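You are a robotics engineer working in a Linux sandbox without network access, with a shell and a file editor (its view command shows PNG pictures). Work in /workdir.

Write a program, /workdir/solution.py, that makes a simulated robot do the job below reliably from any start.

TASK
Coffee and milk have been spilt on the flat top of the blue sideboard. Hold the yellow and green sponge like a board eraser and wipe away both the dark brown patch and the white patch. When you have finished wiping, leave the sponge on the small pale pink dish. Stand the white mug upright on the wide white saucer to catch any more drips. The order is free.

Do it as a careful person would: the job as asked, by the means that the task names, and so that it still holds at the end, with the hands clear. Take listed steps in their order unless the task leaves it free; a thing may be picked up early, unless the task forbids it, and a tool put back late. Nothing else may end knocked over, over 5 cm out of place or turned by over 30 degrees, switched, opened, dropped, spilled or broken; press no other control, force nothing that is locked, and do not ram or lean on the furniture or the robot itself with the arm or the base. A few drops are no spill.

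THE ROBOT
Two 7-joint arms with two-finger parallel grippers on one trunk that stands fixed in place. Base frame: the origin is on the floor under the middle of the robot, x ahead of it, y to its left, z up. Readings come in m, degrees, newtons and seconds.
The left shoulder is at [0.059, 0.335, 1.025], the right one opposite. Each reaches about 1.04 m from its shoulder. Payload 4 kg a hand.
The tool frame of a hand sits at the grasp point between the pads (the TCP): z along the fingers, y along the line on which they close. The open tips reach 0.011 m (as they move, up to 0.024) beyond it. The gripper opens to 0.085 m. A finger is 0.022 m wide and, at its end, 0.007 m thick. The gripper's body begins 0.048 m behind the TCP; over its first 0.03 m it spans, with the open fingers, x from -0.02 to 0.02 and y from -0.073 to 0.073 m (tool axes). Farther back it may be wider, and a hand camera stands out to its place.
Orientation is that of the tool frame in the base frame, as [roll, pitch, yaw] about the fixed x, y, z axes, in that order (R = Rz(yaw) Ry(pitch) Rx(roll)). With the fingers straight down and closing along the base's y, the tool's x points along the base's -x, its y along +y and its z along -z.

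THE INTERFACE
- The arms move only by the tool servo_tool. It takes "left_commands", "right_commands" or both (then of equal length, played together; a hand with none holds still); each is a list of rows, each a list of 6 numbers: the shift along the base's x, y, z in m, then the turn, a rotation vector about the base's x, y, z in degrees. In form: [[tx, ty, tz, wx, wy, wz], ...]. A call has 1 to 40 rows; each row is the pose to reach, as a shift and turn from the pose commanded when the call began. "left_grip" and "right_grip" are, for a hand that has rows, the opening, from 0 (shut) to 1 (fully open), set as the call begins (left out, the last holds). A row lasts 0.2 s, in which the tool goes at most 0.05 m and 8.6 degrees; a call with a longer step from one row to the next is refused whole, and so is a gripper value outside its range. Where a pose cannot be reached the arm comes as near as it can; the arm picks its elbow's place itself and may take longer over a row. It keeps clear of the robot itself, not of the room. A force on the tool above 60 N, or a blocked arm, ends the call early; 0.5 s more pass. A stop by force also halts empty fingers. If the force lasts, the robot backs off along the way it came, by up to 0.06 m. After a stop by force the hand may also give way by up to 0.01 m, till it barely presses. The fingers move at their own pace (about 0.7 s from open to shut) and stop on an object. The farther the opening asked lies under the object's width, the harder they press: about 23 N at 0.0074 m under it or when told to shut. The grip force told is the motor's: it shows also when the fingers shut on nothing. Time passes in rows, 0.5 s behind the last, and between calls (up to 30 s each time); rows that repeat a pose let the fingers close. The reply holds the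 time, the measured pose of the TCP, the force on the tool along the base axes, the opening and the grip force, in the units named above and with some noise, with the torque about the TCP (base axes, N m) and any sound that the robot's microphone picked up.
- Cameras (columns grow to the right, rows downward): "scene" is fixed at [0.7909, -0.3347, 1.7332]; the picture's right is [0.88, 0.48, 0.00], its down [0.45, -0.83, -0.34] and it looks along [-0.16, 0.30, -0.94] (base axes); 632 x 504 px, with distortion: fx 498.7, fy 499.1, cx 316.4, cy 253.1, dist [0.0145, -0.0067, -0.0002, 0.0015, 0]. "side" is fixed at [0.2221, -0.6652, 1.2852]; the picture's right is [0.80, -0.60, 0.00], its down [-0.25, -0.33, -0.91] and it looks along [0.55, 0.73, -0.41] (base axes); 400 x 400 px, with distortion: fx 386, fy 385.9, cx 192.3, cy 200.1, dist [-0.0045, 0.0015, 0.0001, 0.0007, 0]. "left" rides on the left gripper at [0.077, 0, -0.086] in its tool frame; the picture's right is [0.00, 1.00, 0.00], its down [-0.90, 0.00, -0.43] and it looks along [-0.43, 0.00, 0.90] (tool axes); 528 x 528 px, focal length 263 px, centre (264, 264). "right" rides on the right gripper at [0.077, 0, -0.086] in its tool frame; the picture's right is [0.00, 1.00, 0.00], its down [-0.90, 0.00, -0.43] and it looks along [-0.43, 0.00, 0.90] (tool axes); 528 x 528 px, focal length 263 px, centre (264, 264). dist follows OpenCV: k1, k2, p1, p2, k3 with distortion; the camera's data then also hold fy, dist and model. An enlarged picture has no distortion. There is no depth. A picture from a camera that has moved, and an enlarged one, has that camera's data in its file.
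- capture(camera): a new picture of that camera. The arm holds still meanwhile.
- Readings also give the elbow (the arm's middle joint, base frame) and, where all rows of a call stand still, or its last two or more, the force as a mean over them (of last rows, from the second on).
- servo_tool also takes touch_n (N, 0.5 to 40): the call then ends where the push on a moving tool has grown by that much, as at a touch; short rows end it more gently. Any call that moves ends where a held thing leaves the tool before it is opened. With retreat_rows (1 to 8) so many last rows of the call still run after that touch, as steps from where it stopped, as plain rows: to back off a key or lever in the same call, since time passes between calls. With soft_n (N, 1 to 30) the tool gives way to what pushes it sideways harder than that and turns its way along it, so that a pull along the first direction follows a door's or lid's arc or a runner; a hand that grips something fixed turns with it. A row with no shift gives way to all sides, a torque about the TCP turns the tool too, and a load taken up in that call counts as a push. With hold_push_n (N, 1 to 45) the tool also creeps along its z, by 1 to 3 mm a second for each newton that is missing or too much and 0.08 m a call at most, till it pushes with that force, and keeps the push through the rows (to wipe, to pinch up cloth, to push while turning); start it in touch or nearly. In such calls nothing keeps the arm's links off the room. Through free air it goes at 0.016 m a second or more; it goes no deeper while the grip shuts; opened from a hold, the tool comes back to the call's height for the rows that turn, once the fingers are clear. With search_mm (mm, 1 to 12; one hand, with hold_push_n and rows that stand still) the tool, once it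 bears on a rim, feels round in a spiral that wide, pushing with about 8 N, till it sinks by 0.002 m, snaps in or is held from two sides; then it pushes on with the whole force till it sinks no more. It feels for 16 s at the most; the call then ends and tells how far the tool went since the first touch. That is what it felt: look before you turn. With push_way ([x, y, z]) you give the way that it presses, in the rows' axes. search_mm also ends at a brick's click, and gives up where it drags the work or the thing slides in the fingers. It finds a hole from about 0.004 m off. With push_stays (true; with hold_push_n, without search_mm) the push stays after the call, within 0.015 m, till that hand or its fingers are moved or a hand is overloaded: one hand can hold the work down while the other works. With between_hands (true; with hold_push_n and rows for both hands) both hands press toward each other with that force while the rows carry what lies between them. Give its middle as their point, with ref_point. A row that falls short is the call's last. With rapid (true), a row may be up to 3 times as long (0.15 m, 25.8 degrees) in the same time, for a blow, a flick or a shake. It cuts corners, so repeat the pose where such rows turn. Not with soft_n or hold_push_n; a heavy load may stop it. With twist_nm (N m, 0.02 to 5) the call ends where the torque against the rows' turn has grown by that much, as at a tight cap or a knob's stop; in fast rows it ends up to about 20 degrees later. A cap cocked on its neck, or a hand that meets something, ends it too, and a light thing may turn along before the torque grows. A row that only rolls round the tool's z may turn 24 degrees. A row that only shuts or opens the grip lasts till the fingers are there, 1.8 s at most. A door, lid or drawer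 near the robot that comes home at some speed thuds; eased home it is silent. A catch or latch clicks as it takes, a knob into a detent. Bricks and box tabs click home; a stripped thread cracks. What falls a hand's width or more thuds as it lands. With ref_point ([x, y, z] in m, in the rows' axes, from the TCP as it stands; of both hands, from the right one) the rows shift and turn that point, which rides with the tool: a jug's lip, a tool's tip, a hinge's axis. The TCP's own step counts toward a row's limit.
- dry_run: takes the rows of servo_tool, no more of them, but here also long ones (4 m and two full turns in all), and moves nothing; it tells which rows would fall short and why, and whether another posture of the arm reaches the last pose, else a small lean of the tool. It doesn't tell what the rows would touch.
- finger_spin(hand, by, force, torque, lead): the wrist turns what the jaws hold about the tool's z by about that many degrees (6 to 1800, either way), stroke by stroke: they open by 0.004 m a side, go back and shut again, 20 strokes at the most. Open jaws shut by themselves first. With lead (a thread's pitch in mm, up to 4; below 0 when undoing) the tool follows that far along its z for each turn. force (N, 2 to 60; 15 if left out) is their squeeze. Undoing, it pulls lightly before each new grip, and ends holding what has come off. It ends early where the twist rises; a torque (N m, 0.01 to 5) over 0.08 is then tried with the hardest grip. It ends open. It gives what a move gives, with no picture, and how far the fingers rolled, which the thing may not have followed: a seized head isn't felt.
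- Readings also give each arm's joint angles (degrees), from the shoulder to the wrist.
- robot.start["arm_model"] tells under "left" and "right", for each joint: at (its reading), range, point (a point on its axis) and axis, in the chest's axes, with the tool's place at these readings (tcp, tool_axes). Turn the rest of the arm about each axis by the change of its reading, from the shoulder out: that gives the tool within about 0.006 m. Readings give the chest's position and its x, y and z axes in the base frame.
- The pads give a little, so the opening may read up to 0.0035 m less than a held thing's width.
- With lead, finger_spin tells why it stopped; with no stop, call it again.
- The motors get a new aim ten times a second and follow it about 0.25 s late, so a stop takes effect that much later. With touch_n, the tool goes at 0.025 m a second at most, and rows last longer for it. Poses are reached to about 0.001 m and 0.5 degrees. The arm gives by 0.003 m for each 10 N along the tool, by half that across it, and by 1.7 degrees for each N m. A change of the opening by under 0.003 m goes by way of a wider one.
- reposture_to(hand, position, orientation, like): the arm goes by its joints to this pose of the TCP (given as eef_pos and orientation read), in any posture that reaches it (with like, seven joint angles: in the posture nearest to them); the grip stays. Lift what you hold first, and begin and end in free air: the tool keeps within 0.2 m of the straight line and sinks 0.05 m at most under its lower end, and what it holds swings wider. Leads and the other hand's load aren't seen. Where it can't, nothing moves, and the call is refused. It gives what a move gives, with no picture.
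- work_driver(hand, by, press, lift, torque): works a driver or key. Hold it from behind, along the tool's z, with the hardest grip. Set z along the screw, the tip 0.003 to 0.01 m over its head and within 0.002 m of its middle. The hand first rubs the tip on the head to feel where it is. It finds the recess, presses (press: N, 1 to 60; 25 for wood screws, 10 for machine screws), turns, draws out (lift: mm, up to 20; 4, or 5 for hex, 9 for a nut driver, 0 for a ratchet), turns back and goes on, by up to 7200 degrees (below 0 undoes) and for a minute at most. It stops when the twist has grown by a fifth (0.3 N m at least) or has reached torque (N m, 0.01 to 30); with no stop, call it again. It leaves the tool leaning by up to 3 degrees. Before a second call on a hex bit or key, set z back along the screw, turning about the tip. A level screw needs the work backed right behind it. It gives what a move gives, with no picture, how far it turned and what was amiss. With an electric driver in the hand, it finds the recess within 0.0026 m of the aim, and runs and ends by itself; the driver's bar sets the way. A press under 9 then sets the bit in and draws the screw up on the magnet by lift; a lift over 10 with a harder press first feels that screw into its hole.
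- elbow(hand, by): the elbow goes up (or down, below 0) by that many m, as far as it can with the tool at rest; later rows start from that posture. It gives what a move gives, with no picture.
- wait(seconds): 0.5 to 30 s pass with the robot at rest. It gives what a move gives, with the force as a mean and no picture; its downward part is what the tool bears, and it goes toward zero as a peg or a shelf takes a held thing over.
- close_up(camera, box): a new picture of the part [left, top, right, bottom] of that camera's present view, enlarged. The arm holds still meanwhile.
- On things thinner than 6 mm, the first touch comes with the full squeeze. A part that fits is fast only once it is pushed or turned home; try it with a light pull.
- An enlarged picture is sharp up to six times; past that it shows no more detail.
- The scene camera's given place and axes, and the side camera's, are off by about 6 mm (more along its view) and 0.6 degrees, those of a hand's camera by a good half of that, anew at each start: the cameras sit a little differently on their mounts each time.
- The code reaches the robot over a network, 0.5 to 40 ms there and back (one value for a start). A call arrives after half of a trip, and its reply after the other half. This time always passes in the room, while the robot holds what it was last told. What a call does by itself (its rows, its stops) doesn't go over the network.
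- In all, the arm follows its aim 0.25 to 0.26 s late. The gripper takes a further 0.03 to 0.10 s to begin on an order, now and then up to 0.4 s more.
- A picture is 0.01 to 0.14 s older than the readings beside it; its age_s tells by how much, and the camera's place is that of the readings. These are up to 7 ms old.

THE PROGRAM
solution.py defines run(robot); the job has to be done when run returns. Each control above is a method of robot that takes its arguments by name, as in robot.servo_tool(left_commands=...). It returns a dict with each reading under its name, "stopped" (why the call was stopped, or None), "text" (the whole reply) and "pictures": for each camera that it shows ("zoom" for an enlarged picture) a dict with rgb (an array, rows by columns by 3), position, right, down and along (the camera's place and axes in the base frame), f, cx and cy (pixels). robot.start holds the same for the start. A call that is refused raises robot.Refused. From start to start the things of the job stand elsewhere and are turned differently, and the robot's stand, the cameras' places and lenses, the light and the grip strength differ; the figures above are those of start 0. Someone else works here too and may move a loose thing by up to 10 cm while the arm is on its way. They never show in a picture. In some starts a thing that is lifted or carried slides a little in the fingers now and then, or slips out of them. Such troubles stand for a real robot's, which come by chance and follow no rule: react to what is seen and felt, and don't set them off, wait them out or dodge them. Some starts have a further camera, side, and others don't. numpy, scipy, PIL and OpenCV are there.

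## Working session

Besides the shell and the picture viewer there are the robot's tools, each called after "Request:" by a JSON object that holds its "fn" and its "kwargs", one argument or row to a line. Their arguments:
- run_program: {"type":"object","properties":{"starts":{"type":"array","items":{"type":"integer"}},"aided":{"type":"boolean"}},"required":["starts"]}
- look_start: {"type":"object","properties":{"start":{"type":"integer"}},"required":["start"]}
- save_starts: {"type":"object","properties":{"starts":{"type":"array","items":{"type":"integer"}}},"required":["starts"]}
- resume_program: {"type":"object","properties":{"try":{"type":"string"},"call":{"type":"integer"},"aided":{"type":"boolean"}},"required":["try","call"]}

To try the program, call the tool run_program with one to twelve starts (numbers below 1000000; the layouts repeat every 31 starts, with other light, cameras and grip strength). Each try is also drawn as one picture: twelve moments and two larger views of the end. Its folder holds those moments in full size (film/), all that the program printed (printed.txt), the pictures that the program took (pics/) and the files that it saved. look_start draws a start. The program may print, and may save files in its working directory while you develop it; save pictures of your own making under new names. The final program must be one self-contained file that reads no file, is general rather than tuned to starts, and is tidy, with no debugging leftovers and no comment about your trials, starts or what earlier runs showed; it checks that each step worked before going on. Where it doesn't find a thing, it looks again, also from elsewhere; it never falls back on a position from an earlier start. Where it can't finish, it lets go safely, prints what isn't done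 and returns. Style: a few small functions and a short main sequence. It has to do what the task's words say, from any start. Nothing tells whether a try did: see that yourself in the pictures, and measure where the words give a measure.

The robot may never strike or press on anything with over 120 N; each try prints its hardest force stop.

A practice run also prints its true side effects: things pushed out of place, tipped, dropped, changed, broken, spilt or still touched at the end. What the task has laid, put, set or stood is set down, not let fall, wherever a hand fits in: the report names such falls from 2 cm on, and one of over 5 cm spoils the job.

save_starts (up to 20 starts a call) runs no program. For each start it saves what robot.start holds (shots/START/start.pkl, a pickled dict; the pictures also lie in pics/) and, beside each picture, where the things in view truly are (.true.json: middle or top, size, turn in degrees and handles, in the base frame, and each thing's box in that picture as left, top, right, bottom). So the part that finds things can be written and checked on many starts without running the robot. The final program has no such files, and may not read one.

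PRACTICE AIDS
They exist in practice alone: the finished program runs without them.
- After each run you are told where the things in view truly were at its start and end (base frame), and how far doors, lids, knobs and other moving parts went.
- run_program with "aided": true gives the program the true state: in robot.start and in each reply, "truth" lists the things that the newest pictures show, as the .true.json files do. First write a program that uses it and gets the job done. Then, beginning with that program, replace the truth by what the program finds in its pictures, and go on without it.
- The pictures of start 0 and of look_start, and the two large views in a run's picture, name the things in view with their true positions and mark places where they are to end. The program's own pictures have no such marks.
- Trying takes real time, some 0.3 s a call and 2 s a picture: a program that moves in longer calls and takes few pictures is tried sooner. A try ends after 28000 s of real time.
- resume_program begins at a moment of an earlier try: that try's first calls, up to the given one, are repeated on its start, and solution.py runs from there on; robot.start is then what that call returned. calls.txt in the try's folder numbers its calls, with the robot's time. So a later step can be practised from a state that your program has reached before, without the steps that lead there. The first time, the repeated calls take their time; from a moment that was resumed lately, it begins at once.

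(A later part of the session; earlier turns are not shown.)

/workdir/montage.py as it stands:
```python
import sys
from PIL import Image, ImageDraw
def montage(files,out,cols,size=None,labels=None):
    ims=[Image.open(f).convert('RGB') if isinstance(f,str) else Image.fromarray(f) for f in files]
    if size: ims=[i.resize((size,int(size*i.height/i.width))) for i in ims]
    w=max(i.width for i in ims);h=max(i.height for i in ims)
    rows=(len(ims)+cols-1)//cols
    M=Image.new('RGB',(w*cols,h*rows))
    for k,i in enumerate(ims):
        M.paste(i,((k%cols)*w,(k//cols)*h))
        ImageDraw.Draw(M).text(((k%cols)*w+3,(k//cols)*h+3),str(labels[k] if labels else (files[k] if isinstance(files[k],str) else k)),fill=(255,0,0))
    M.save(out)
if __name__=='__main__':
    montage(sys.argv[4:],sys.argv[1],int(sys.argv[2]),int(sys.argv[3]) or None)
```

View /workdir/m1.png

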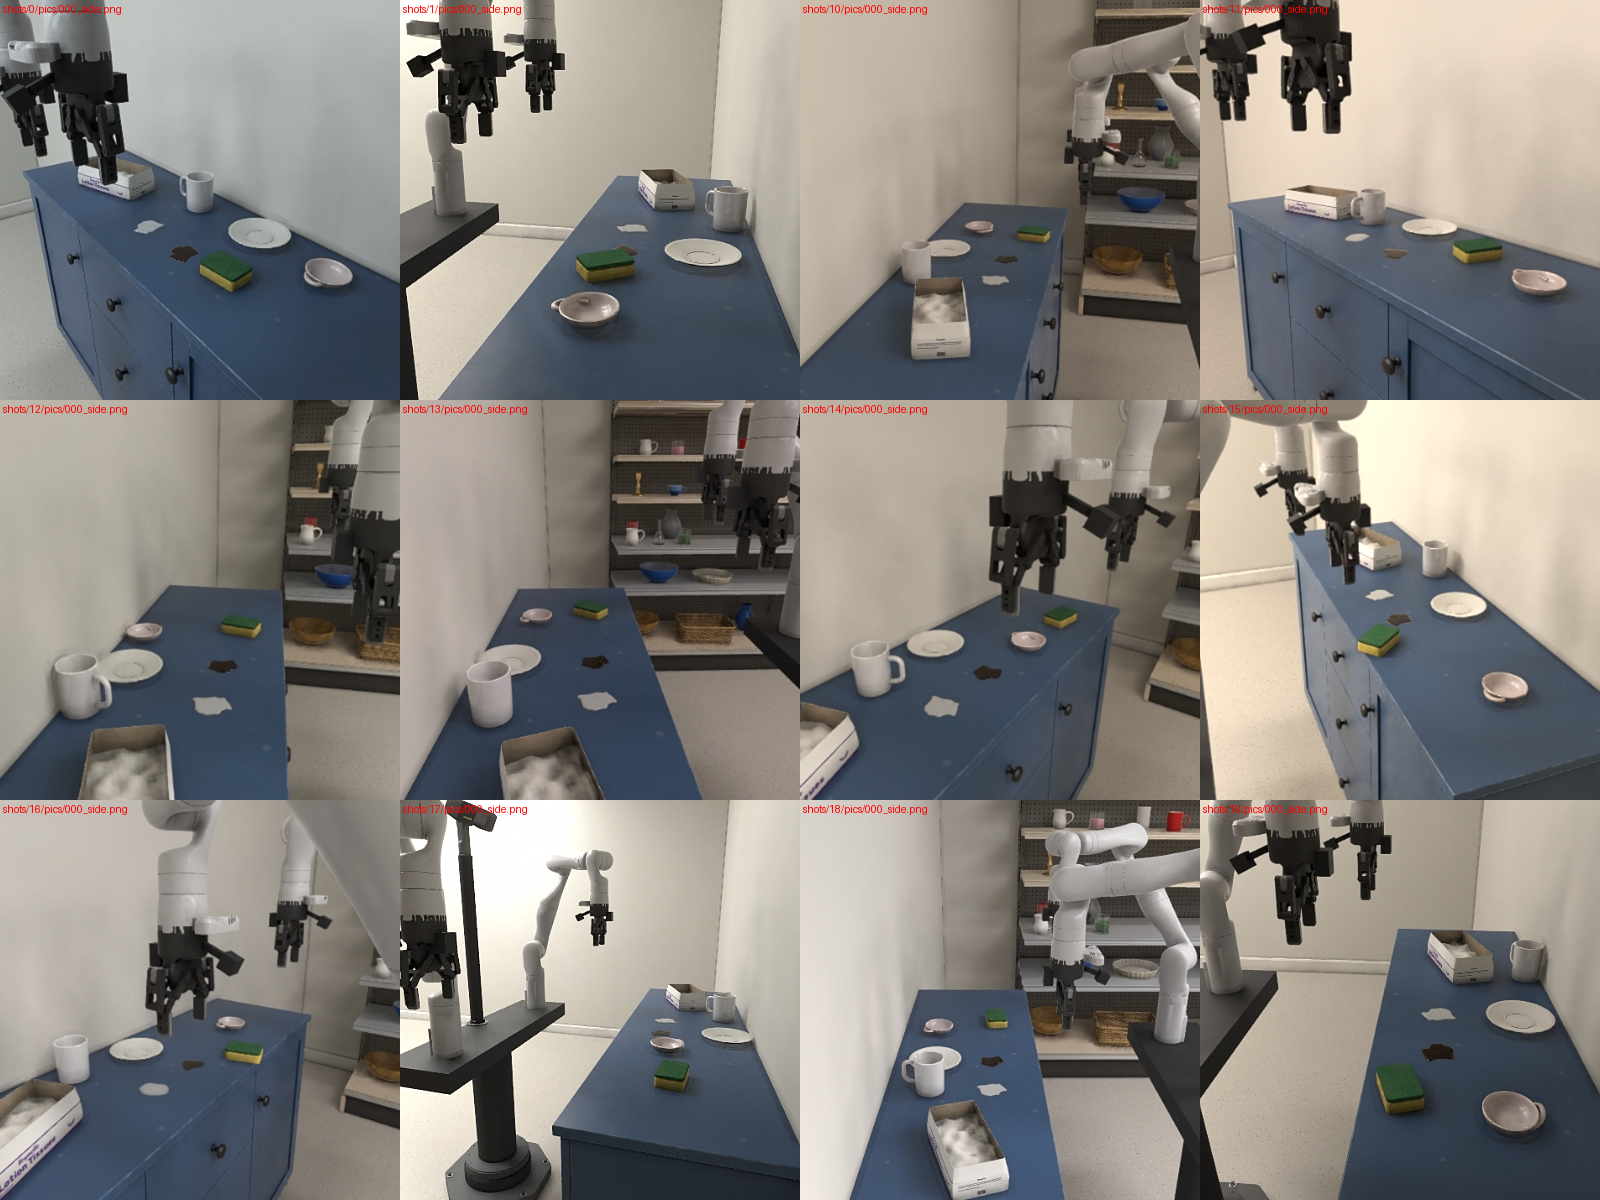

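```bash
cd /workdir; mkdir -p dev; cat > dev/lib0.py <<'E'
import numpy as np, cv2, pickle, json
from scipy.spatial.transform import Rotation as Rot
def frame(az, tilt):
    a,t=np.radians([az,tilt]); h=np.array([np.cos(a),np.sin(a),0]); up=np.array([0,0,1.])
    z=np.sin(t)*h-np.cos(t)*up; x=np.cos(t)*h+np.sin(t)*up
    return Rot.from_matrix(np.column_stack([x,np.cross(z,x),z]))
class B:
    def __init__(s,robot): s.r=robot; s.last=robot.start; s.n=0; s.truth={}; s.upd(robot.start)
    def upd(s,rep):
        if 'left_eef_pos' in rep or 'right_eef_pos' in rep: s.last={**s.last,**rep}
        for t in (rep.get('truth') or []): s.truth[t['name']]=t
        return rep
    def pose(s,h): return np.array(s.last[h+'_eef_pos']),Rot.from_euler('xyz',s.last[h+'_orientation'],degrees=True)
    def rows(s,h,p,R=None,step=0.04,turn=7,rv=None):
        p0,R0=s.pose(h); d=np.array(p)-p0
        w=np.zeros(3) if R is None else (R*R0.inv()).as_rotvec(degrees=True)
        if rv is not None: w=np.array(rv,float)
        n=int(max(1,np.ceil(np.linalg.norm(d)/step),np.ceil(np.linalg.norm(w)/turn))); n=min(n,39)
        return [list(map(float,np.r_[d,w]*k/n)) for k in range(1,n+1)]
    def move(s,h,p,R=None,step=0.04,turn=7,grip=None,rv=None,**kw):
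        a={h+'_commands':s.rows(h,p,R,step,turn,rv)}
        if grip is not None: a[h+'_grip']=grip
        rep=s.upd(s.r.servo_tool(**a,**kw)); s.show(h,rep,p); return rep
    def show(s,h,rep,p=None):
        print(h,'t',rep['clock'],'goal',None if p is None else np.round(p,4),'at',rep[h+'_eef_pos'],rep[h+'_orientation'],'F',rep[h+'_contact_force'],'T',rep[h+'_ft_torque'],'w',rep[h+'_gripper_width'],rep[h+'_grip_force'],'q',rep[h+'_joint angles'],'stop',rep['stopped'],'pics',list(rep.get('pictures',{})))
    def grip(s,h,g,n=5):
        rep=s.upd(s.r.servo_tool(**{h+'_commands':[[0]*6]*n,h+'_grip':g})); s.show(h,rep); return rep
    def cap(s,c):
        rep=s.upd(s.r.capture(camera=c)); return rep['pictures'][c]
    def zoom(s,c,box):
        rep=s.upd(s.r.close_up(camera=c,box=[int(b) for b in box])); return rep['pictures']['zoom']
    def flip(s,h):
        m=s.r.start['arm_model'][h]; sg=-np.sign(m['at'][6])*np.sign(m['axis'][6][2])
        s.move(h,s.pose(h)[0]+[0,0,0.03],rv=[0,0,170*sg],turn=8.4)
def proj(pic,P):
    d=np.asarray(P)-pic['position']; z=d@pic['along']
    return np.stack([pic['cx']+pic['f']*(d@pic['right'])/z,pic['cy']+pic['f']*(d@pic['down'])/z],-1)
def zoomon(b,c,pic,P,r):
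    u=proj(pic,P); k=pic['f']*r/np.linalg.norm(np.array(P)-pic['position'])
    H,W=pic['rgb'].shape[:2]
    return b.zoom(c,[max(0,u[0]-k),max(0,u[1]-k),min(W,u[0]+k),min(H,u[1]+k)])
E
cat > dev/e1.py <<'E'
def run(robot):
    b=B(robot); print(robot.start['truth'])
    for h in('left','right'): b.flip(h)
    rep=b.move('left',[0.6,0.2,1.14],frame(0,20)); print(rep['text'])
    b.move('right',[0.6,-0.22,1.14],frame(0,20))
    pl=b.cap('left'); pr=b.cap('right'); 
    r=robot.capture(camera='scene'); print(r['text'], r.keys()); ps=r['pictures']['scene']
    pd=b.cap('side')
    T=b.truth
    for n,r in(('white mug',.08),('shell dish',.07),('saucer',.09),('sponge',.07)):
        z=zoomon(b,'side',pd,T[n]['centre'],r); print({k:(v if k!='rgb' else v.shape) for k,v in z.items()})
    zoomon(b,'left',pl,T['white mug']['centre'],.09)
    zoomon(b,'side',pd,b.pose('right')[0]+[-0.03,0,0.08],.16)
    m=np.array(T['white mug']['centre'])
    for az,tilt in((0,30),(0,45),(0,60),(30,60),(-45,60)):
        r=robot.dry_run(left_commands=[b.rows('left',m+[0,0,.04],frame(az,tilt),step=9,turn=999)[-1]]); print(az,tilt,r['text'],r.keys())
    b.move('left',m+[-0.12,0,0.12],frame(0,60)); b.cap('left')
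    b.move('left',m+[-0.14,0,0.03],frame(0,85)); p=b.cap('left'); zoomon(b,'left',p,m,.08)
    pd=b.cap('side'); zoomon(b,'side',pd,b.pose('left')[0]+[-0.08,0,0.0],.16)
    pd=b.cap('scene'); zoomon(b,'scene',pd,b.pose('left')[0]+[-0.08,0,0.0],.16)
E
cat dev/lib0.py dev/e1.py > solution.py
```

```text
(no output)
```

Request:
{"fn": "run_program", "kwargs": {
  "starts": [0],
  "aided": true
}}

```text
start 0: the program ran to its end; ended at 17 s after 28 calls; force stops 0; side effects: sponge was laid on the spill, not wiped over it; picture: runs/002_start0/film.png
truly, at the start (base frame, m): sponge middle [0.684, -0.175, 0.816]; shell dish middle [0.831, -0.312, 0.814], turned 166.0 degrees; white mug middle [0.842, 0.133, 0.849], turned 102.0 degrees; saucer middle [0.851, -0.111, 0.81], turned 156.0 degrees
truly, at the end (base frame, m): sponge middle [0.684, -0.175, 0.816]; shell dish middle [0.831, -0.312, 0.814], turned 166.0 degrees; white mug middle [0.842, 0.133, 0.849], turned 102.0 degrees; saucer middle [0.851, -0.111, 0.81], turned 156.0 degrees; top wrapping sideboard drawer middle [0.674, 0.05, 0.63], slid to 0.0 (shut 0.0, open 0.308); tissue box middle [0.729, 0.402, 0.836], turned -72.0 degrees
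truly, parts that move: top wrapping sideboard drawer slides from 0 (shut) to 308 (open) mm: 0 at the start, 0 to 0 on the way, 0 at the end
les: [2.2, 12.3, -25.7, 77.5, 5.1, 91.5, -17.5]
right_elbow: [0.148, -0.3321, 1.4365]
left joints allow a turn about the tool's z of: [210.0, -170.0]
chest position: [0.0, 0.0001, 1.0249]
chest axes: [[1.0, 0.0, 0.0], [0.0, 1.0, 0.0], [0.0, 0.0, 1.0]]
right t 12.8 goal [ 0.6  -0.22  1.14] at [0.6012, -0.2181, 1.1404] [179.8, -19.8, 0.3] F [0.1, 0.6, 0.3] T [-0.04, -0.02, -0.02] w 0.085 0.0 q [0.2, 20.5, -22.1, 68.9, 14.9, 73.5, -21.5] stop None pics []
taken dict_keys(['stopped', 'text', 'taken', 'truth', 'pictures'])
{'position': array([ 0.2221, -0.6652,  1.2852]), 'right': array([ 0.7966, -0.6045,  0.    ]), 'down': array([-0.2494, -0.3287, -0.9109]), 'along': array([ 0.5507,  0.7256, -0.4126]), 'f': 2754.2, 'cx': 173.5, 'cy': 250.5, 'age_s': 0.057, 'rgb': (400, 400, 3)}
{'position': array([ 0.2221, -0.6652,  1.2852]), 'right': array([ 0.7966, -0.6045,  0.    ]), 'down': array([-0.2494, -0.3287, -0.9109]), 'along': array([ 0.5507,  0.7256, -0.4126]), 'f': 2410.8, 'cx': -629.0, 'cy': -293.0, 'age_s': 0.067, 'rgb': (400, 400, 3)}
{'position': array([ 0.2221, -0.6652,  1.2852]), 'right': array([ 0.7966, -0.6045,  0.    ]), 'down': array([-0.2494, -0.3287, -0.9109]), 'along': array([ 0.5507,  0.7256, -0.4126]), 'f': 2143.5, 'cx': -176.1, 'cy': -10.8, 'age_s': 0.087, 'rgb': (400, 400, 3)}
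{'position': array([ 0.2221, -0.6652,  1.2852]), 'right': array([ 0.7966, -0.6045,  0.    ]), 'down': array([-0.2494, -0.3287, -0.9109]), 'along': array([ 0.5507,  0.7256, -0.4126]), 'f': 2337.2, 'cx': -3.9, 'cy': -235.7, 'age_s': 0.097, 'rgb': (400, 400, 3)}
0 30 every row is in reach dict_keys(['stopped', 'text', 'every row is in reach', 'truth', 'pictures'])
0 45 every row is in reach dict_keys(['stopped', 'text', 'every row is in reach', 'truth', 'pictures'])
0 60 every row is in reach dict_keys(['stopped', 'text', 'every row is in reach', 'truth', 'pictures'])
30 60 every row is in reach dict_keys(['stopped', 'text', 'every row is in reach', 'truth', 'pictures'])
-45 60 every row is in reach dict_keys(['stopped', 'text', 'every row is in reach', 'truth', 'pictures'])
left t 15.7 goal [0.722 0.133 0.969] at [0.7259, 0.133, 0.9683] [179.6, -60.1, 0.5] F [0.4, 0.0, -0.4] T [-0.03, 0.01, 0.01] w 0.0852 0.0 q [64.0, 49.5, 61.8, 106.6, 36.5, -18.0, -78.1] stop None pics []
left t 17.4 goal [0.702 0.133 0.879] at [0.7009, 0.1323, 0.8774] [179.2, -85.0, 0.8] F [0.0, 0.0, -0.3] T [0.0, -0.01, 0.02] w 0.0852 0.0 q [77.9, 100.2, 77.8, 116.6, -14.1, -40.4, -86.5] stop None pics []
```

```bash
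cd /workdir; ls runs/002_start0 runs/002_start0/pics runs/002_start0/film; head -c 3500 runs/002_start0/printed.txt; cat runs/002_start0/calls.txt | cut -c1-200; python3 montage.py m0.png 4 480 runs/002_start0/pics/*.png
```

```text
runs/002_start0:
calls.txt
film
film.png
pics
printed.txt
solution.py

runs/002_start0/film:
00_0s.png
01_0s.png
02_9s.png
03_9s.png
04_9s.png
05_13s.png
06_13s.png
07_17s.png
08_17s.png
09_17s.png
10_17s.png
11_17s.png

runs/002_start0/pics:
000_left.json
000_left.png
000_right.json
000_right.png
000_scene.json
000_scene.png
000_side.json
000_side.png
006_left.json
006_left.png
007_right.json
007_right.png
008_scene.json
008_scene.png
009_side.json
009_side.png
010_zoom.json
010_zoom.png
011_zoom.json
011_zoom.png
012_zoom.json
012_zoom.png
013_zoom.json
013_zoom.png
014_zoom.json
014_zoom.png
015_zoom.json
015_zoom.png
022_left.json
022_left.png
024_left.json
024_left.png
025_zoom.json
025_zoom.png
026_side.json
026_side.png
027_zoom.json
027_zoom.png
028_scene.json
028_scene.png
029_zoom.json
029_zoom.png
[{'name': 'sponge', 'centre': [0.684, -0.175, 0.816], 'corners': [[0.659, -0.223, 0.817], [0.719, -0.216, 0.803], [0.709, -0.127, 0.803], [0.649, -0.134, 0.803]], 'top_z': 0.832}, {'name': 'shell dish', 'centre': [0.831, -0.312, 0.814], 'size': [0.103, 0.093, 0.027], 'yaw': 166.0, 'tilt': 0, 'foot_top_z': [0.8, 0.827]}, {'name': 'white mug', 'centre': [0.842, 0.133, 0.849], 'size': [0.115, 0.076, 0.097], 'yaw': 102.0, 'tilt': 0, 'foot_top_z': [0.8, 0.897], 'handles': [[0.832, 0.182, 0.855]]}, {'name': 'saucer', 'centre': [0.851, -0.111, 0.81], 'size': [0.15, 0.148, 0.02], 'yaw': 156.0, 'tilt': 0, 'foot_top_z': [0.8, 0.82]}]
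left t 4.8 goal [0.4341 0.1514 1.0833] at [0.4335, 0.1513, 1.0833] [-179.8, 0.1, -9.7] F [0.1, -0.4, -0.4] T [0.0, 0.01, 0.01] w 0.0852 0.1 q [13.4, 15.1, -16.3, 82.6, 4.4, 83.0, -20.0] stop None pics []
right t 9.5 goal [ 0.4223 -0.1821  1.1343] at [0.4227, -0.1821, 1.1352] [-179.8, 0.1, 9.6] F [0.7, 0.2, -0.3] T [0.0, 0.01, 0.02] w 0.085 0.1 q [2.2, 12.3, -25.6, 77.5, 5.1, 91.5, -17.6] stop None pics []
left t 11.1 goal [0.6  0.2  1.14] at [0.5986, 0.1995, 1.1418] [179.8, -19.9, -0.2] F [0.5, -0.2, 0.4] T [0.03, 0.01, -0.02] w 0.0852 0.0 q [9.6, 19.7, -10.6, 68.5, 10.1, 73.3, -20.1] stop None pics []
clock: 11.1
left_eef_pos: [0.5986, 0.1995, 1.1418]
left_orientation: [179.8, -19.9, -0.2]
left_contact_force: [0.5, -0.2, 0.4]
left_ft_torque: [0.03, 0.01, -0.02]
left_gripper_width: 0.0852
left_grip_force: 0.0
left_joint angles: [9.6, 19.7, -10.6, 68.5, 10.1, 73.3, -20.1]
left_elbow: [0.1988, 0.3134, 1.4227]
right_eef_pos: [0.4226, -0.1823, 1.1351]
right_orientation: [-179.8, 0.1, 9.8]
right_contact_force: [0.0, -0.3, 0.5]
right_ft_torque: [0.0, 0.02, -0.01]
right_gripper_width: 0.085
right_grip_force: 0.0
right_joint angles: [2.2, 12.3, -25.7, 77.5, 5.1, 91.5, -17.5]
right_elbow: [0.148, -0.3321, 1.4365]
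left joints allow a turn about the tool's z of: [210.0, -170.0]
chest position: [0.0, 0.0001, 1.0249]
chest axes: [[1.0, 0.0, 0.0], [0.0, 1.0, 0.0], [0.0, 0.0, 1.0]]
right t 12.8 goal [ 0.6  -0.22  1.14] at [0.6012, -0.2181, 1.1404] [179.8, -19.8, 0.3] F [0.1, 0.6, 0.3] T [-0.04, -0.02, -0.02] w 0.085 0.0 q [0.2, 20.5, -22.1, 68.9, 14.9, 73.5, -21.5] stop None pics []
taken dict_keys(['stopped', 'text', 'taken', 'truth', 'pictures'])
{'position': array([ 0.2221, -0.6652,  1.2852]), 'right': array([ 0.7966, -0.6045,  0.    ]), 'down': array([-0.2494, -0.3287, -0.9109]), 'along': array([ 0.5507,  0.7256, -0.4126]), 'f': 2754.2, 'cx': 173.5, 'cy': 250.5, 'age_s': 0.057, 'rgb': (400, 400, 3)}
{'position': array([ 0.2221, -0.6652,  1.2852]), 'right': array([ 0.7966, -0.6045,  0.    ]), 'down': array([-0.2494, -0.3287, -0.9109]), 'along': array([ 0.5507,  0.7256, -0.4126]), 'f': 2410.8, 'cx': -629.0, 'cy': -293.0, 'age_s': 0.067, 'rgb': (400, 400, 3)}
{'position': array([ 0.2221, -0.6652,  1.2852]), 'right': array([ 0.7966, -0.6045,  0.    ]), 'down': array([-0.2494, -0.3287, -0.9109]), 'along': array([ 0.5507,  0.7256, -0.4126]), 'f': 2143.5, 'cx': -176.1, 'cy': -10.8, 'age_s': 0.087, 'rgb': (400, 400, 3)}
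{'position': array([ 0.2221, -0.6652,  1.2852]), 'right': array([ 0.7966, -0.6045,  0.    ]), 'down': array([-0.2494, -0.3287, -0.9109]), 'along': array([ 0.5507,  0.7256, -0.4126]), 'f': 2337.2, 'cx': -3.9, 'cy': -235.7, 'age_s': 0.097, 'rgb': (400, 400, 3)}
0 30 every row is in reach dict_keys(['stopped', 'text', 'every row is in reach', 'truth', 'pictures'])
0 45 every row is in reach dict_keys(['stopped', 'text', 'e1 4.8 s servo_tool
2 9.5 s servo_tool
3 11.1 s servo_tool
4 12.8 s servo_tool
5 12.8 s capture
6 12.9 s capture
7 12.9 s capture
8 12.9 s capture
9 12.9 s close_up
10 12.9 s close_up
11 12.9 s close_up
12 13.0 s close_up
13 13.0 s close_up
14 13.0 s close_up
15 13.0 s dry_run
16 13.0 s dry_run
17 13.0 s dry_run
18 13.0 s dry_run
19 13.0 s dry_run
20 15.7 s servo_tool
21 15.7 s capture
22 17.4 s servo_tool
23 17.4 s capture
24 17.4 s close_up
25 17.4 s capture
26 17.4 s close_up
27 17.4 s capture
28 17.4 s close_up
```

View /workdir/m0.png

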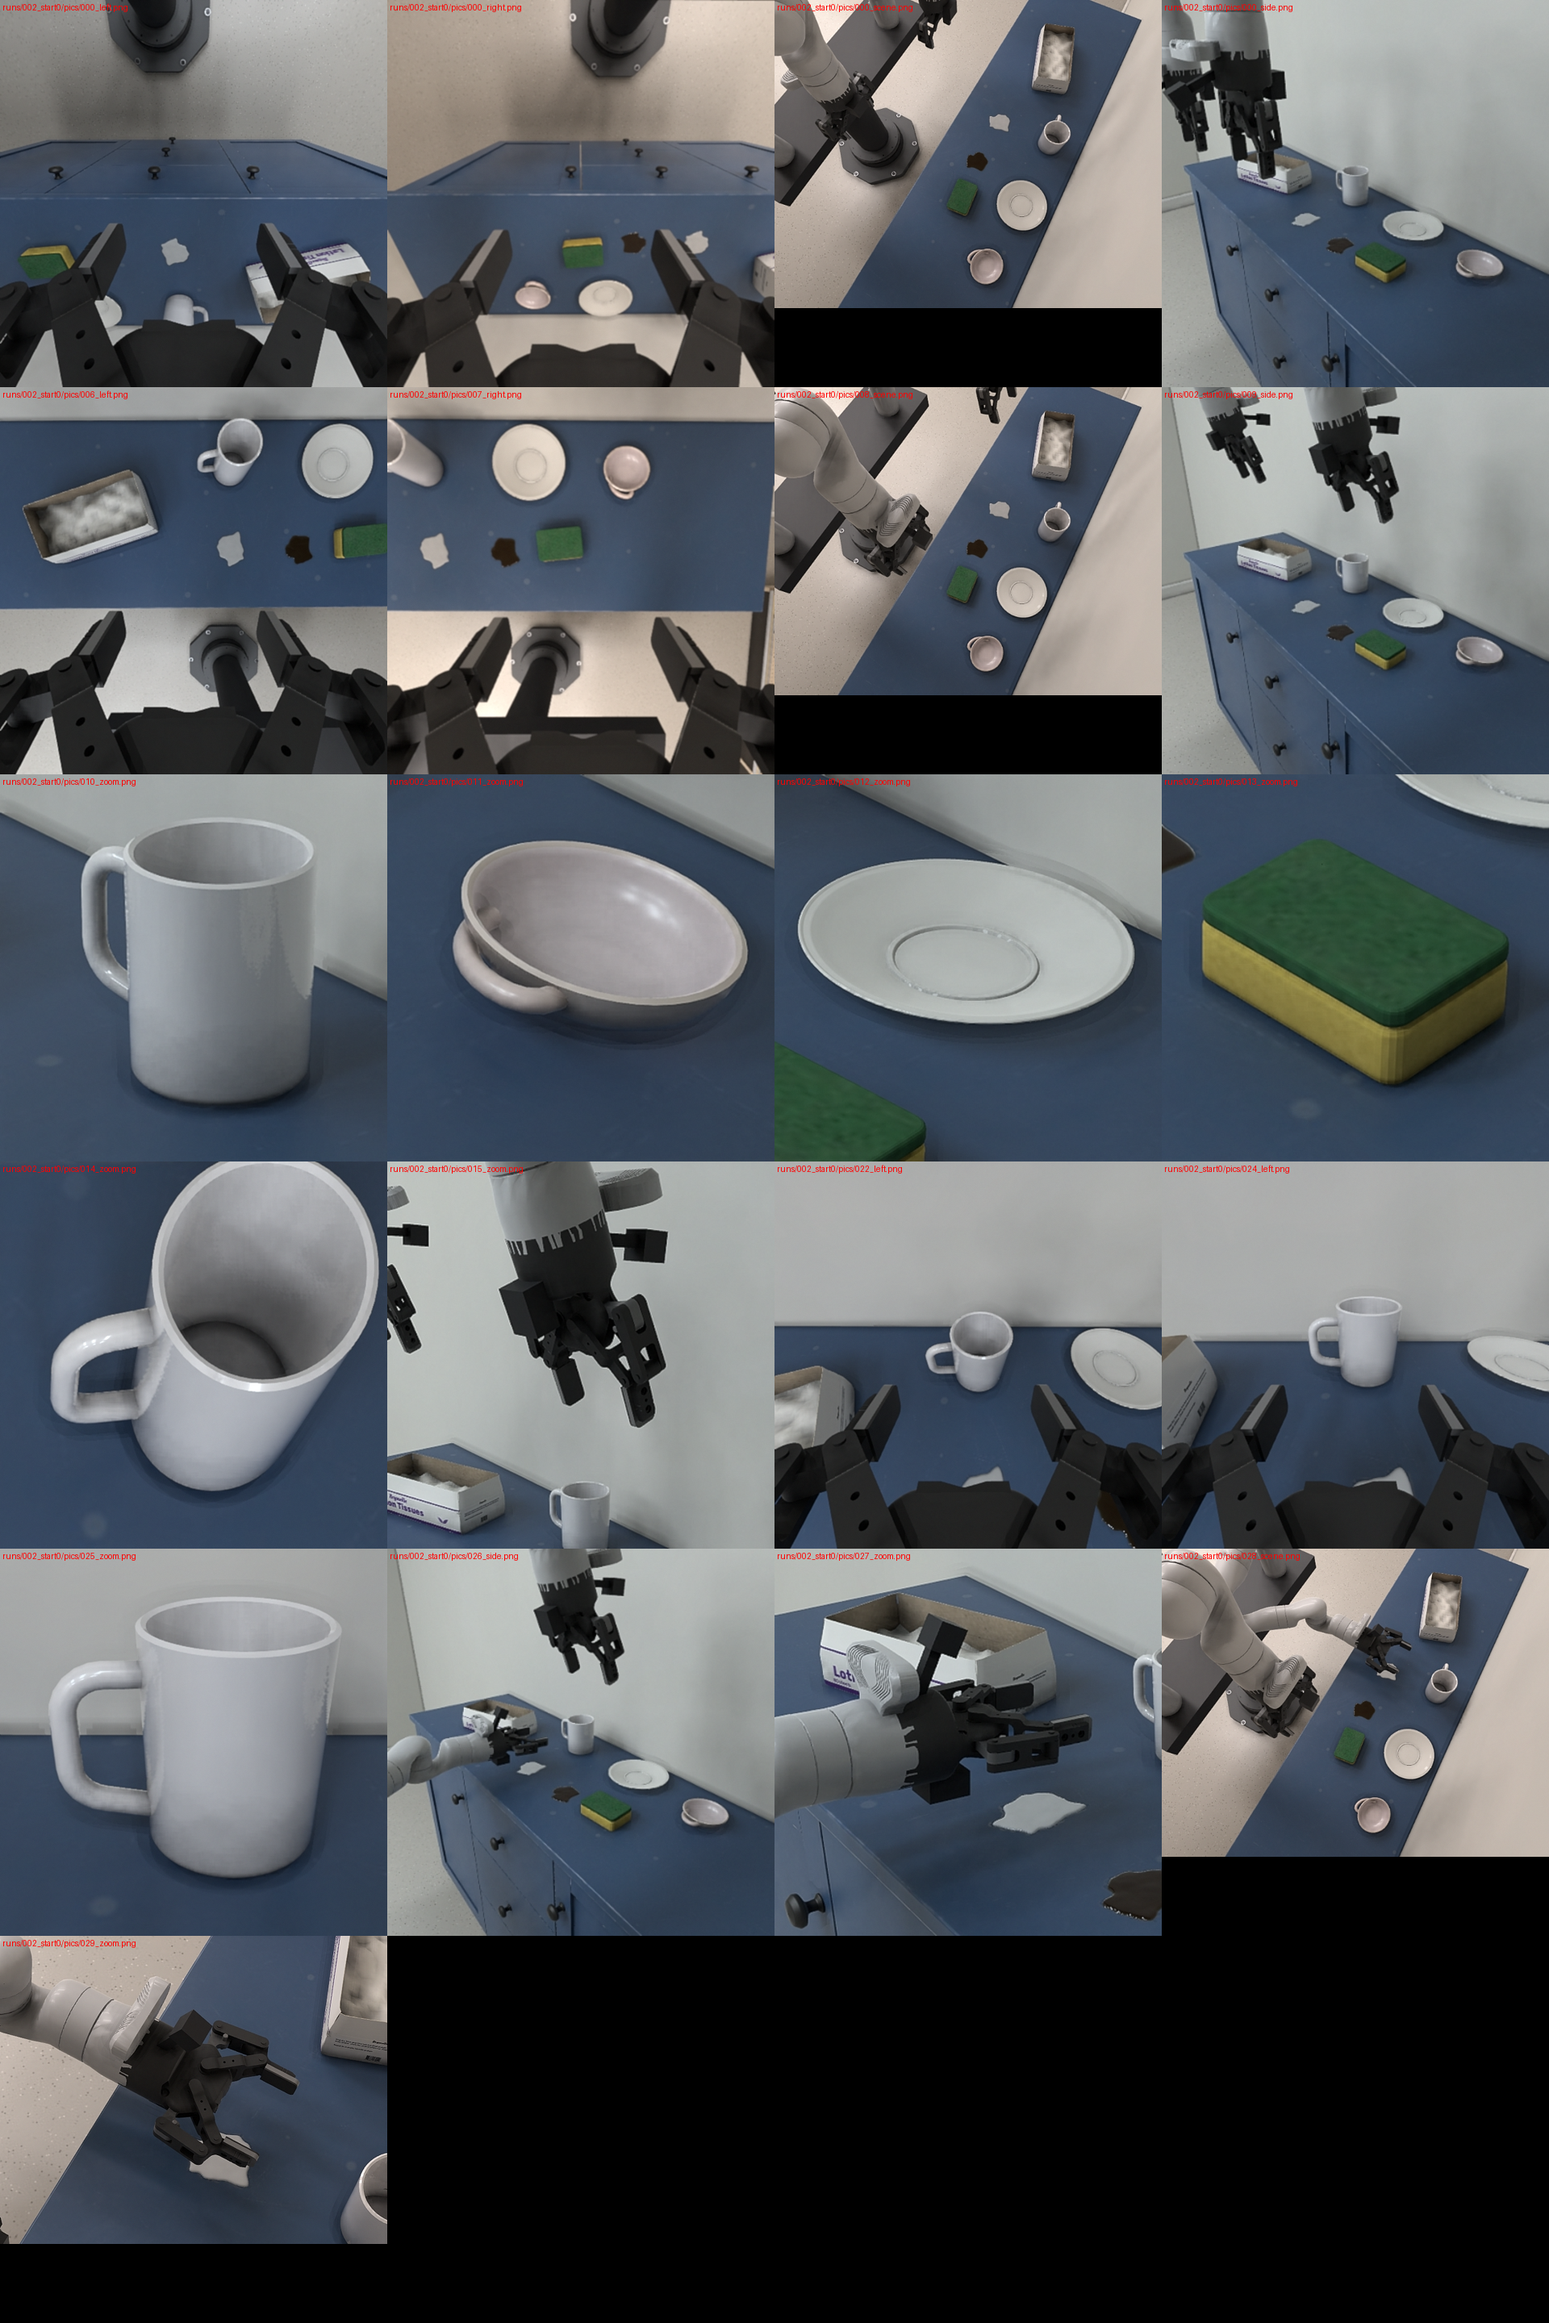

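```bash
cd /workdir; cat >> dev/lib0.py <<'E'
def toplane(pic,uv,z):
    uv=np.asarray(uv,float); d=((uv[...,0:1]-pic['cx'])*pic['right']+(uv[...,1:2]-pic['cy'])*pic['down'])/pic['f']+pic['along']
    return pic['position']+d*((z-pic['position'][2])/d[...,2:3])
class C(B):
    """tracks the commanded pose"""
    def __init__(s,robot):
        super().__init__(robot); s.cmd={h:B.pose(s,h) for h in('left','right')}
    def pose(s,h): return s.cmd[h]
    def path(s,h,pts,R=None,step=0.04,turn=7,grip=None,hold=0,**kw):
        p0,R0=s.cmd[h]; rows=[]; a=np.zeros(3)
        for p in pts:
            d=np.array(p)-p0; n=max(1,int(np.ceil(np.linalg.norm(d-a)/step)))
            rows+=[list(map(float,a+(d-a)*k/n))+[0,0,0] for k in range(1,n+1)]; a=d
        rows+=[rows[-1]]*hold
        rep=s.upd(s.r.servo_tool(**{h+'_commands':rows},**kw)); s.show(h,rep,pts[-1]); s.cmd[h]=(np.array(pts[-1]),R0)
        if rep['stopped'] or kw.get('hold_push_n'): s.cmd[h]=B.pose(s,h)
        return rep
    def move(s,h,p,R=None,step=0.04,turn=7,grip=None,rv=None,hold=0,**kw):
        rows=s.rows(h,p,R,step,turn,rv); rows+=[rows[-1]]*hold
        a={h+'_commands':rows}
        if grip is not None: a[h+'_grip']=grip
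        rep=s.upd(s.r.servo_tool(**a,**kw)); s.show(h,rep,p)
        s.cmd[h]=(np.array(p,float),Rot.from_rotvec(rows[-1][3:],degrees=True)*s.cmd[h][1])
        if rep['stopped'] or kw.get('hold_push_n'): print(rep['text'].split('clock')[0]); s.cmd[h]=B.pose(s,h)
        return rep
E
python3 - <<'E'
import json,numpy as np,sys
sys.path.insert(0,'dev')
from lib0 import *
p={k:np.array(v) for k,v in json.load(open('runs/002_start0/pics/007_right.json')).items()}
for u in ([(511-392)*528/392,(557-392)*528/392],[(439-392)*528/392,(556-392)*528/392]): print(toplane(p,u,0.8))
E
cat > dev/e2.py <<'E'
def run(robot):
    b=C(robot); h='right'
    for k in('left','right'): b.flip(k)
    b.move('left',[0.6,0.25,1.14],frame(0,20))
    T=b.truth; sp=np.array(T['sponge']['centre'])
    def look(P,r=.1):
        zoomon(b,'side',robot.start['pictures']['side'],P,r); print('   sponge',b.truth['sponge'])
    R=frame(96,25); g=np.array([sp[0],sp[1],0.829])
    b.move(h,g+[0,0,.08],R,hold=2); b.cap(h)
    b.move(h,g,step=.02,hold=2); look(g)
    for w in (0.056,0.050,0.044):
        b.grip(h,w/0.085)
    look(g); b.cap(h)
    b.move(h,g+[0,0,.05],step=.02); look(g)
    P=np.array([0.672,-0.06,0.829])
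    b.move(h,P+[0,0,.05],frame(0,30),hold=2); b.cap(h)
    b.move(h,P+[0,0,.01]); b.move(h,P+[0,0,-.015],touch_n=3); look(P)
    b.move(h,b.pose(h)[0],hold=5,hold_push_n=6,push_way=[0,0,-1]); look(P)
    p=b.pose(h)[0]
    b.path(h,[p+[-0.03,0,0],p+[0.03,0,0],p],step=.012,hold_push_n=6,push_way=[0,0,-1]); look(P)
    b.move(h,b.pose(h)[0]+[0,0,.05]);b.move(h,P+[-0.08,0,.1]); pl=b.cap(h); zoomon(b,h,pl,P-[0,0,.029],.08)
    P=np.array([0.672,0.085,0.829])
    b.move(h,P+[0,0,.05],frame(20,30),hold=2);
    b.move(h,P+[0,0,.01]); b.move(h,P+[0,0,-.015],touch_n=3)
    p=b.pose(h)[0]
    b.path(h,[p+[0,-0.03,0],p+[0,0.03,0],p],step=.012,hold_push_n=3,push_way=[0,0,-1]); look(P)
    b.move(h,b.pose(h)[0]+[0,0,.05]);b.move(h,P+[-0.08,-.03,.1]); pl=b.cap(h); zoomon(b,h,pl,P-[0,0,.029],.08)
    D=np.array([0.838,-0.314,0.86])
    b.move(h,D+[0,0,.06],frame(0,30),hold=2); b.cap(h)
    b.move(h,D+[0,0,.01]); b.move(h,D+[0,0,-.03],touch_n=2); look(D-[0,0,.02])
    b.grip(h,.9); look(D-[0,0,.02]); b.move(h,D+[-.04,0,.08]); look(D-[0,0,.02]); b.cap(h); b.cap('scene')
E
cat dev/lib0.py dev/e2.py > solution.py
```

```text
[ 0.66999179 -0.04428769  0.8       ]
[0.67170095 0.11840153 0.8       ]
```

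```bash
cd /workdir; sed -i 's/0.672,-0.06,0.829/0.670,-0.044,0.829/; s/0.672,0.085,0.829/0.672,0.118,0.829/' dev/e2.py; cat dev/lib0.py dev/e2.py > solution.py
```

```text
(no output)
```

Request:
{"fn": "run_program", "kwargs": {
  "starts": [0],
  "aided": true
}}

```text
start 0: the program ran to its end; ended at 54 s after 47 calls; force stops 0; side effects: none; picture: runs/003_start0/film.png
truly, at the start (base frame, m): sponge middle [0.684, -0.175, 0.816]; shell dish middle [0.831, -0.312, 0.814], turned 166.0 degrees; white mug middle [0.842, 0.133, 0.849], turned 102.0 degrees; saucer middle [0.851, -0.111, 0.81], turned 156.0 degrees
truly, at the end (base frame, m): sponge middle [0.839, -0.314, 0.842]; shell dish middle [0.831, -0.312, 0.814], turned 166.0 degrees; white mug middle [0.842, 0.133, 0.849], turned 102.0 degrees; saucer middle [0.851, -0.111, 0.81], turned 156.0 degrees; tissue box middle [0.729, 0.402, 0.836], turned -72.0 degrees
truly, parts that move: top wrapping sideboard drawer slides from 0 (shut) to 308 (open) mm: 0 at the start, 0 to 0 on the way, 0 at the end; middle wrapping sideboard drawer slides from 0 (shut) to 308 (open) mm: 0 at the start, 0 to 0 on the way, 0 at the end
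.6711 0.121  0.8336] at [0.6696, 0.1212, 0.8333] [-180.0, -29.7, 20.1] F [0.5, 1.4, 2.5] T [0.02, 0.01, 0.01] w 0.0462 6.2 q [46.1, 55.2, 12.0, 66.6, 1.2, 30.9, -22.4] stop None pics []
   sponge {'name': 'sponge', 'centre': [0.672, 0.123, 0.816], 'corners': [[0.64, 0.08, 0.828], [0.724, 0.109, 0.804], [0.703, 0.167, 0.805], [0.621, 0.139, 0.804]], 'top_z': 0.833}
right t 43.8 goal [0.6696 0.1212 0.8833] at [0.6702, 0.1193, 0.8808] [179.8, -29.5, 20.2] F [-0.5, -0.1, -0.7] T [-0.01, 0.02, 0.0] w 0.0457 5.7 q [45.8, 51.7, 11.9, 64.4, 1.5, 36.7, -21.5] stop None pics []
right t 44.9 goal [0.592 0.088 0.929] at [0.5925, 0.087, 0.9268] [179.8, -29.7, 20.2] F [-0.5, -0.3, -0.7] T [-0.03, 0.05, 0.0] w 0.0457 4.8 q [51.5, 38.7, 14.5, 82.3, 3.7, 32.3, -24.8] stop None pics []
right t 48.2 goal [ 0.838 -0.314  0.92 ] at [0.8359, -0.3157, 0.9192] [179.7, -30.2, 0.1] F [-0.1, -0.5, -0.4] T [-0.01, 0.02, 0.02] w 0.0457 4.9 q [3.6, 50.4, 5.1, 59.4, -4.6, 40.2, 1.3] stop None pics []
right t 49.2 goal [ 0.838 -0.314  0.87 ] at [0.8361, -0.314, 0.8673] [179.7, -29.9, 0.1] F [0.7, 0.3, 0.7] T [-0.03, 0.02, 0.02] w 0.046 5.8 q [3.7, 53.7, 4.8, 62.4, -4.7, 34.1, 1.3] stop None pics []
right t 50.5 goal [ 0.838 -0.314  0.83 ] at [0.837, -0.3136, 0.8592] [179.7, -29.9, 0.1] F [-0.1, -0.4, 1.1] T [-0.04, 0.01, -0.02] w 0.046 5.6 q [3.7, 54.4, 4.8, 62.5, -4.8, 33.4, 1.3] stop stopped in row 1 (right hand): the force on the tool changed by as much as was asked; the commanded pose now lies on the row's line, as far along as the tool got pics []

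   sponge {'name': 'sponge', 'centre': [0.84, -0.314, 0.842], 'corners': [[0.796, -0.345, 0.829], [0.884, -0.345, 0.831], [0.885, -0.283, 0.83], [0.797, -0.283, 0.829]], 'top_z': 0.859}
right t 52.4 goal None at [0.8364, -0.3136, 0.8588] [179.6, -29.9, 0.1] F [-0.4, -0.1, -0.2] T [-0.03, 0.03, 0.01] w 0.077 0.0 q [3.7, 54.3, 4.8, 62.7, -4.7, 33.2, 1.3] stop None pics []
   sponge {'name': 'sponge', 'centre': [0.839, -0.314, 0.842], 'corners': [[0.794, -0.343, 0.829], [0.884, -0.344, 0.829], [0.885, -0.284, 0.829], [0.795, -0.283, 0.829]], 'top_z': 0.858}
right t 53.7 goal [ 0.798 -0.314  0.94 ] at [0.7973, -0.3126, 0.9416] [179.7, -30.0, 0.1] F [0.9, -0.2, 0.1] T [-0.01, 0.0, -0.03] w 0.077 0.0 q [4.3, 43.9, 5.2, 68.3, -4.0, 38.1, 0.9] stop None pics []
   sponge {'name': 'sponge', 'centre': [0.839, -0.314, 0.842], 'corners': [[0.794, -0.343, 0.829], [0.884, -0.344, 0.829], [0.885, -0.284, 0.829], [0.795, -0.283, 0.829]], 'top_z': 0.858}
```

```bash
cd /workdir; sed 's/ q \[[^]]*\]//; s/pics \[\]//' runs/003_start0/printed.txt | cut -c1-260 | head -42; python3 montage.py m0.png 5 380 $(ls runs/003_start0/pics/*.png | tail -n +5)
```

```text
left t 4.7 goal [0.4341 0.1514 1.0833] at [0.433, 0.1512, 1.0839] [179.9, 0.0, -9.8] F [0.2, -0.6, -0.4] T [0.02, 0.02, 0.01] w 0.0852 0.1 stop None 
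right t 9.4 goal [ 0.4223 -0.1822  1.1343] at [0.423, -0.1818, 1.1347] [180.0, 0.1, 9.7] F [0.7, 0.2, -0.3] T [0.0, 0.01, 0.02] w 0.085 0.1 stop None 
left t 11.9 goal [0.6  0.25 1.14] at [0.5995, 0.2496, 1.1416] [-179.8, -20.0, -0.2] F [0.5, -0.2, 0.3] T [0.03, 0.01, -0.02] w 0.0852 0.0 stop None 
right t 15.4 goal [ 0.684 -0.175  0.909] at [0.6846, -0.1754, 0.9085] [-179.6, -25.1, 95.7] F [0.7, 0.3, -0.7] T [-0.03, -0.02, -0.01] w 0.085 0.0 stop None 
right t 17.1 goal [ 0.684 -0.175  0.829] at [0.6836, -0.1748, 0.8304] [-179.6, -25.1, 95.7] F [0.1, -0.4, -0.7] T [0.0, 0.0, -0.02] w 0.085 0.1 stop None 
   sponge {'name': 'sponge', 'centre': [0.684, -0.175, 0.816], 'corners': [[0.659, -0.223, 0.817], [0.719, -0.216, 0.803], [0.709, -0.127, 0.803], [0.649, -0.134, 0.803]], 'top_z': 0.832}
right t 19.0 goal None at [0.6835, -0.1748, 0.8308] [-179.9, -25.2, 95.9] F [0.3, -0.5, 2.7] T [0.02, -0.02, 0.0] w 0.058 3.4 stop None 
right t 20.7 goal None at [0.6837, -0.1748, 0.8313] [179.9, -25.2, 96.0] F [-0.6, -0.5, 3.4] T [0.03, 0.03, -0.02] w 0.0524 5.0 stop None 
right t 22.4 goal None at [0.6836, -0.1751, 0.8322] [-179.8, -25.0, 95.8] F [0.5, -0.6, 3.4] T [0.01, 0.0, 0.0] w 0.0465 6.5 stop None 
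   sponge {'name': 'sponge', 'centre': [0.684, -0.174, 0.816], 'corners': [[0.658, -0.221, 0.804], [0.719, -0.215, 0.804], [0.709, -0.127, 0.803], [0.649, -0.134, 0.803]], 'top_z': 0.832}
right t 23.6 goal [ 0.684 -0.175  0.879] at [0.6834, -0.1762, 0.8801] [-179.7, -25.0, 95.8] F [0.1, -1.0, -0.8] T [-0.01, 0.01, 0.03] w 0.0464 5.6 stop None 
   sponge {'name': 'sponge', 'centre': [0.683, -0.175, 0.86], 'corners': [[0.657, -0.221, 0.847], [0.719, -0.214, 0.847], [0.71, -0.128, 0.847], [0.647, -0.135, 0.848]], 'top_z': 0.878}
right t 27.3 goal [ 0.67  -0.044  0.879] at [0.6701, -0.0445, 0.8794] [-179.7, -29.9, -0.1] F [0.3, 1.0, -0.6] T [0.0, 0.02, -0.01] w 0.0464 5.4 stop None 
right t 28.2 goal [ 0.67  -0.044  0.839] at [0.6697, -0.0424, 0.8391] [-179.7, -30.0, -0.1] F [0.9, 0.2, 0.4] T [0.02, -0.01, 0.03] w 0.0464 5.0 stop None 
right t 29.4 goal [ 0.67  -0.044  0.814] at [0.6703, -0.0425, 0.8348] [-179.7, -29.9, -0.1] F [0.1, 1.1, 1.8] T [-0.03, 0.02, 0.03] w 0.0464 5.8 stop stopped in row 1 (right hand): the force on the tool changed by as much as was asked; the commanded pose now l

   sponge {'name': 'sponge', 'centre': [0.673, -0.042, 0.817], 'corners': [[0.629, -0.073, 0.817], [0.717, -0.074, 0.805], [0.717, -0.011, 0.805], [0.63, -0.011, 0.803]], 'top_z': 0.834}
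right t 31.1 goal [ 0.6703 -0.0425  0.8348] at [0.6701, -0.0424, 0.8319] [-179.6, -30.2, -0.2] F [0.3, 0.8, 4.8] T [0.01, 0.0, -0.03] w 0.0465 6.5 stop None 

   sponge {'name': 'sponge', 'centre': [0.673, -0.042, 0.816], 'corners': [[0.629, -0.073, 0.803], [0.717, -0.073, 0.804], [0.718, -0.012, 0.804], [0.629, -0.012, 0.803]], 'top_z': 0.832}
right t 34.0 goal [ 0.6701 -0.0424  0.8319] at [0.6718, -0.0426, 0.8303] [-179.6, -30.4, -0.2] F [3.0, -0.3, 5.1] T [-0.04, -0.06, 0.01] w 0.0465 6.8 stop None 
   sponge {'name': 'sponge', 'centre': [0.676, -0.042, 0.816], 'corners': [[0.632, -0.073, 0.828], [0.72, -0.073, 0.805], [0.721, -0.012, 0.805], [0.632, -0.012, 0.828]], 'top_z': 0.833}
right t 34.9 goal [ 0.6718 -0.0426  0.8803] at [0.6707, -0.045, 0.875] [-179.7, -29.8, -0.1] F [-0.3, 0.1, -0.5] T [0.0, 0.01, -0.02] w 0.0461 4.9 stop None 
right t 36.1 goal [ 0.59  -0.044  0.929] at [0.5874, -0.0443, 0.9209] [-179.7, -29.9, -0.1] F [-0.9, -0.3, -0.6] T [0.01, 0.03, 0.0] w 0.0455 5.6 stop None 
right t 38.1 goal [0.672 0.118 0.879] at [0.6727, 0.1189, 0.8744] [179.8, -29.8, 20.2] F [-0.1, 0.0, -0.2] T [0.02, -0.03, 0.04] w 0.0455 5.3 stop None 
right t 39.0 goal [0.672 0.118 0.839] at [0.6708, 0.1206, 0.8355] [179.7, -29.8, 20.2] F [0.6, -0.1, 1.3] T [-0.03, 0.0, 0.03] w 0.0459 5.1 stop None 
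right t 40.1 goal [0.672 0.118 0.814] at [0.6711, 0.121, 0.8336] [179.9, -30.1, 20.2] F [0.7, -0.2, 3.0] T [-0.01, 0.01, -0.01] w 0.0464 6.3 stop stopped in row 1 (right hand): the force on the tool changed by as much as was asked; the commanded pose now lies 

right t 42.8 goal [0.6711 0.121  0.8336] at [0.6696, 0.1212, 0.8333] [-180.0, -29.7, 20.1] F [0.5, 1.4, 2.5] T [0.02, 0.01, 0.01] w 0.0462 6.2 stop None 
   sponge {'name': 'sponge', 'centre': [0.672, 0.123, 0.816], 'corners': [[0.64, 0.08, 0.828], [0.724, 0.109, 0.804], [0.703, 0.167, 0.805], [0.621, 0.139, 0.804]], 'top_z': 0.833}
right t 43.8 goal [0.6696 0.1212 0.8833] at [0.6702, 0.1193, 0.8808] [179.8, -29.5, 20.2] F [-0.5, -0.1, -0.7] T [-0.01, 0.02, 0.0] w 0.0457 5.7 stop None 
right t 44.9 goal [0.592 0.088 0.929] at [0.5925, 0.087, 0.9268] [179.8, -29.7, 20.2] F [-0.5, -0.3, -0.7] T [-0.03, 0.05, 0.0] w 0.0457 4.8 stop None 
right t 48.2 goal [ 0.838 -0.314  0.92 ] at [0.8359, -0.3157, 0.9192] [179.7, -30.2, 0.1] F [-0.1, -0.5, -0.4] T [-0.01, 0.02, 0.02] w 0.0457 4.9 stop None 
right t 49.2 goal [ 0.838 -0.314  0.87 ] at [0.8361, -0.314, 0.8673] [179.7, -29.9, 0.1] F [0.7, 0.3, 0.7] T [-0.03, 0.02, 0.02] w 0.046 5.8 stop None 
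right t 50.5 goal [ 0.838 -0.314  0.83 ] at [0.837, -0.3136, 0.8592] [179.7, -29.9, 0.1] F [-0.1, -0.4, 1.1] T [-0.04, 0.01, -0.02] w 0.046 5.6 stop stopped in row 1 (right hand): the force on the tool changed by as much as was asked; the commanded pose now li

   sponge {'name': 'sponge', 'centre': [0.84, -0.314, 0.842], 'corners': [[0.796, -0.345, 0.829], [0.884, -0.345, 0.831], [0.885, -0.283, 0.83], [0.797, -0.283, 0.829]], 'top_z': 0.859}
right t 52.4 goal None at [0.8364, -0.3136, 0.8588] [179.6, -29.9, 0.1] F [-0.4, -0.1, -0.2] T [-0.03, 0.03, 0.01] w 0.077 0.0 stop None 
   sponge {'name': 'sponge', 'centre': [0.839, -0.314, 0.842], 'corners': [[0.794, -0.343, 0.829], [0.884, -0.344, 0.829], [0.885, -0.284, 0.829], [0.795, -0.283, 0.829]], 'top_z': 0.858}
right t 53.7 goal [ 0.798 -0.314  0.94 ] at [0.7973, -0.3126, 0.9416] [179.7, -30.0, 0.1] F [0.9, -0.2, 0.1] T [-0.01, 0.0, -0.03] w 0.077 0.0 stop None 
   sponge {'name': 'sponge', 'centre': [0.839, -0.314, 0.842], 'corners': [[0.794, -0.343, 0.829], [0.884, -0.344, 0.829], [0.885, -0.284, 0.829], [0.795, -0.283, 0.829]], 'top_z': 0.858}
```

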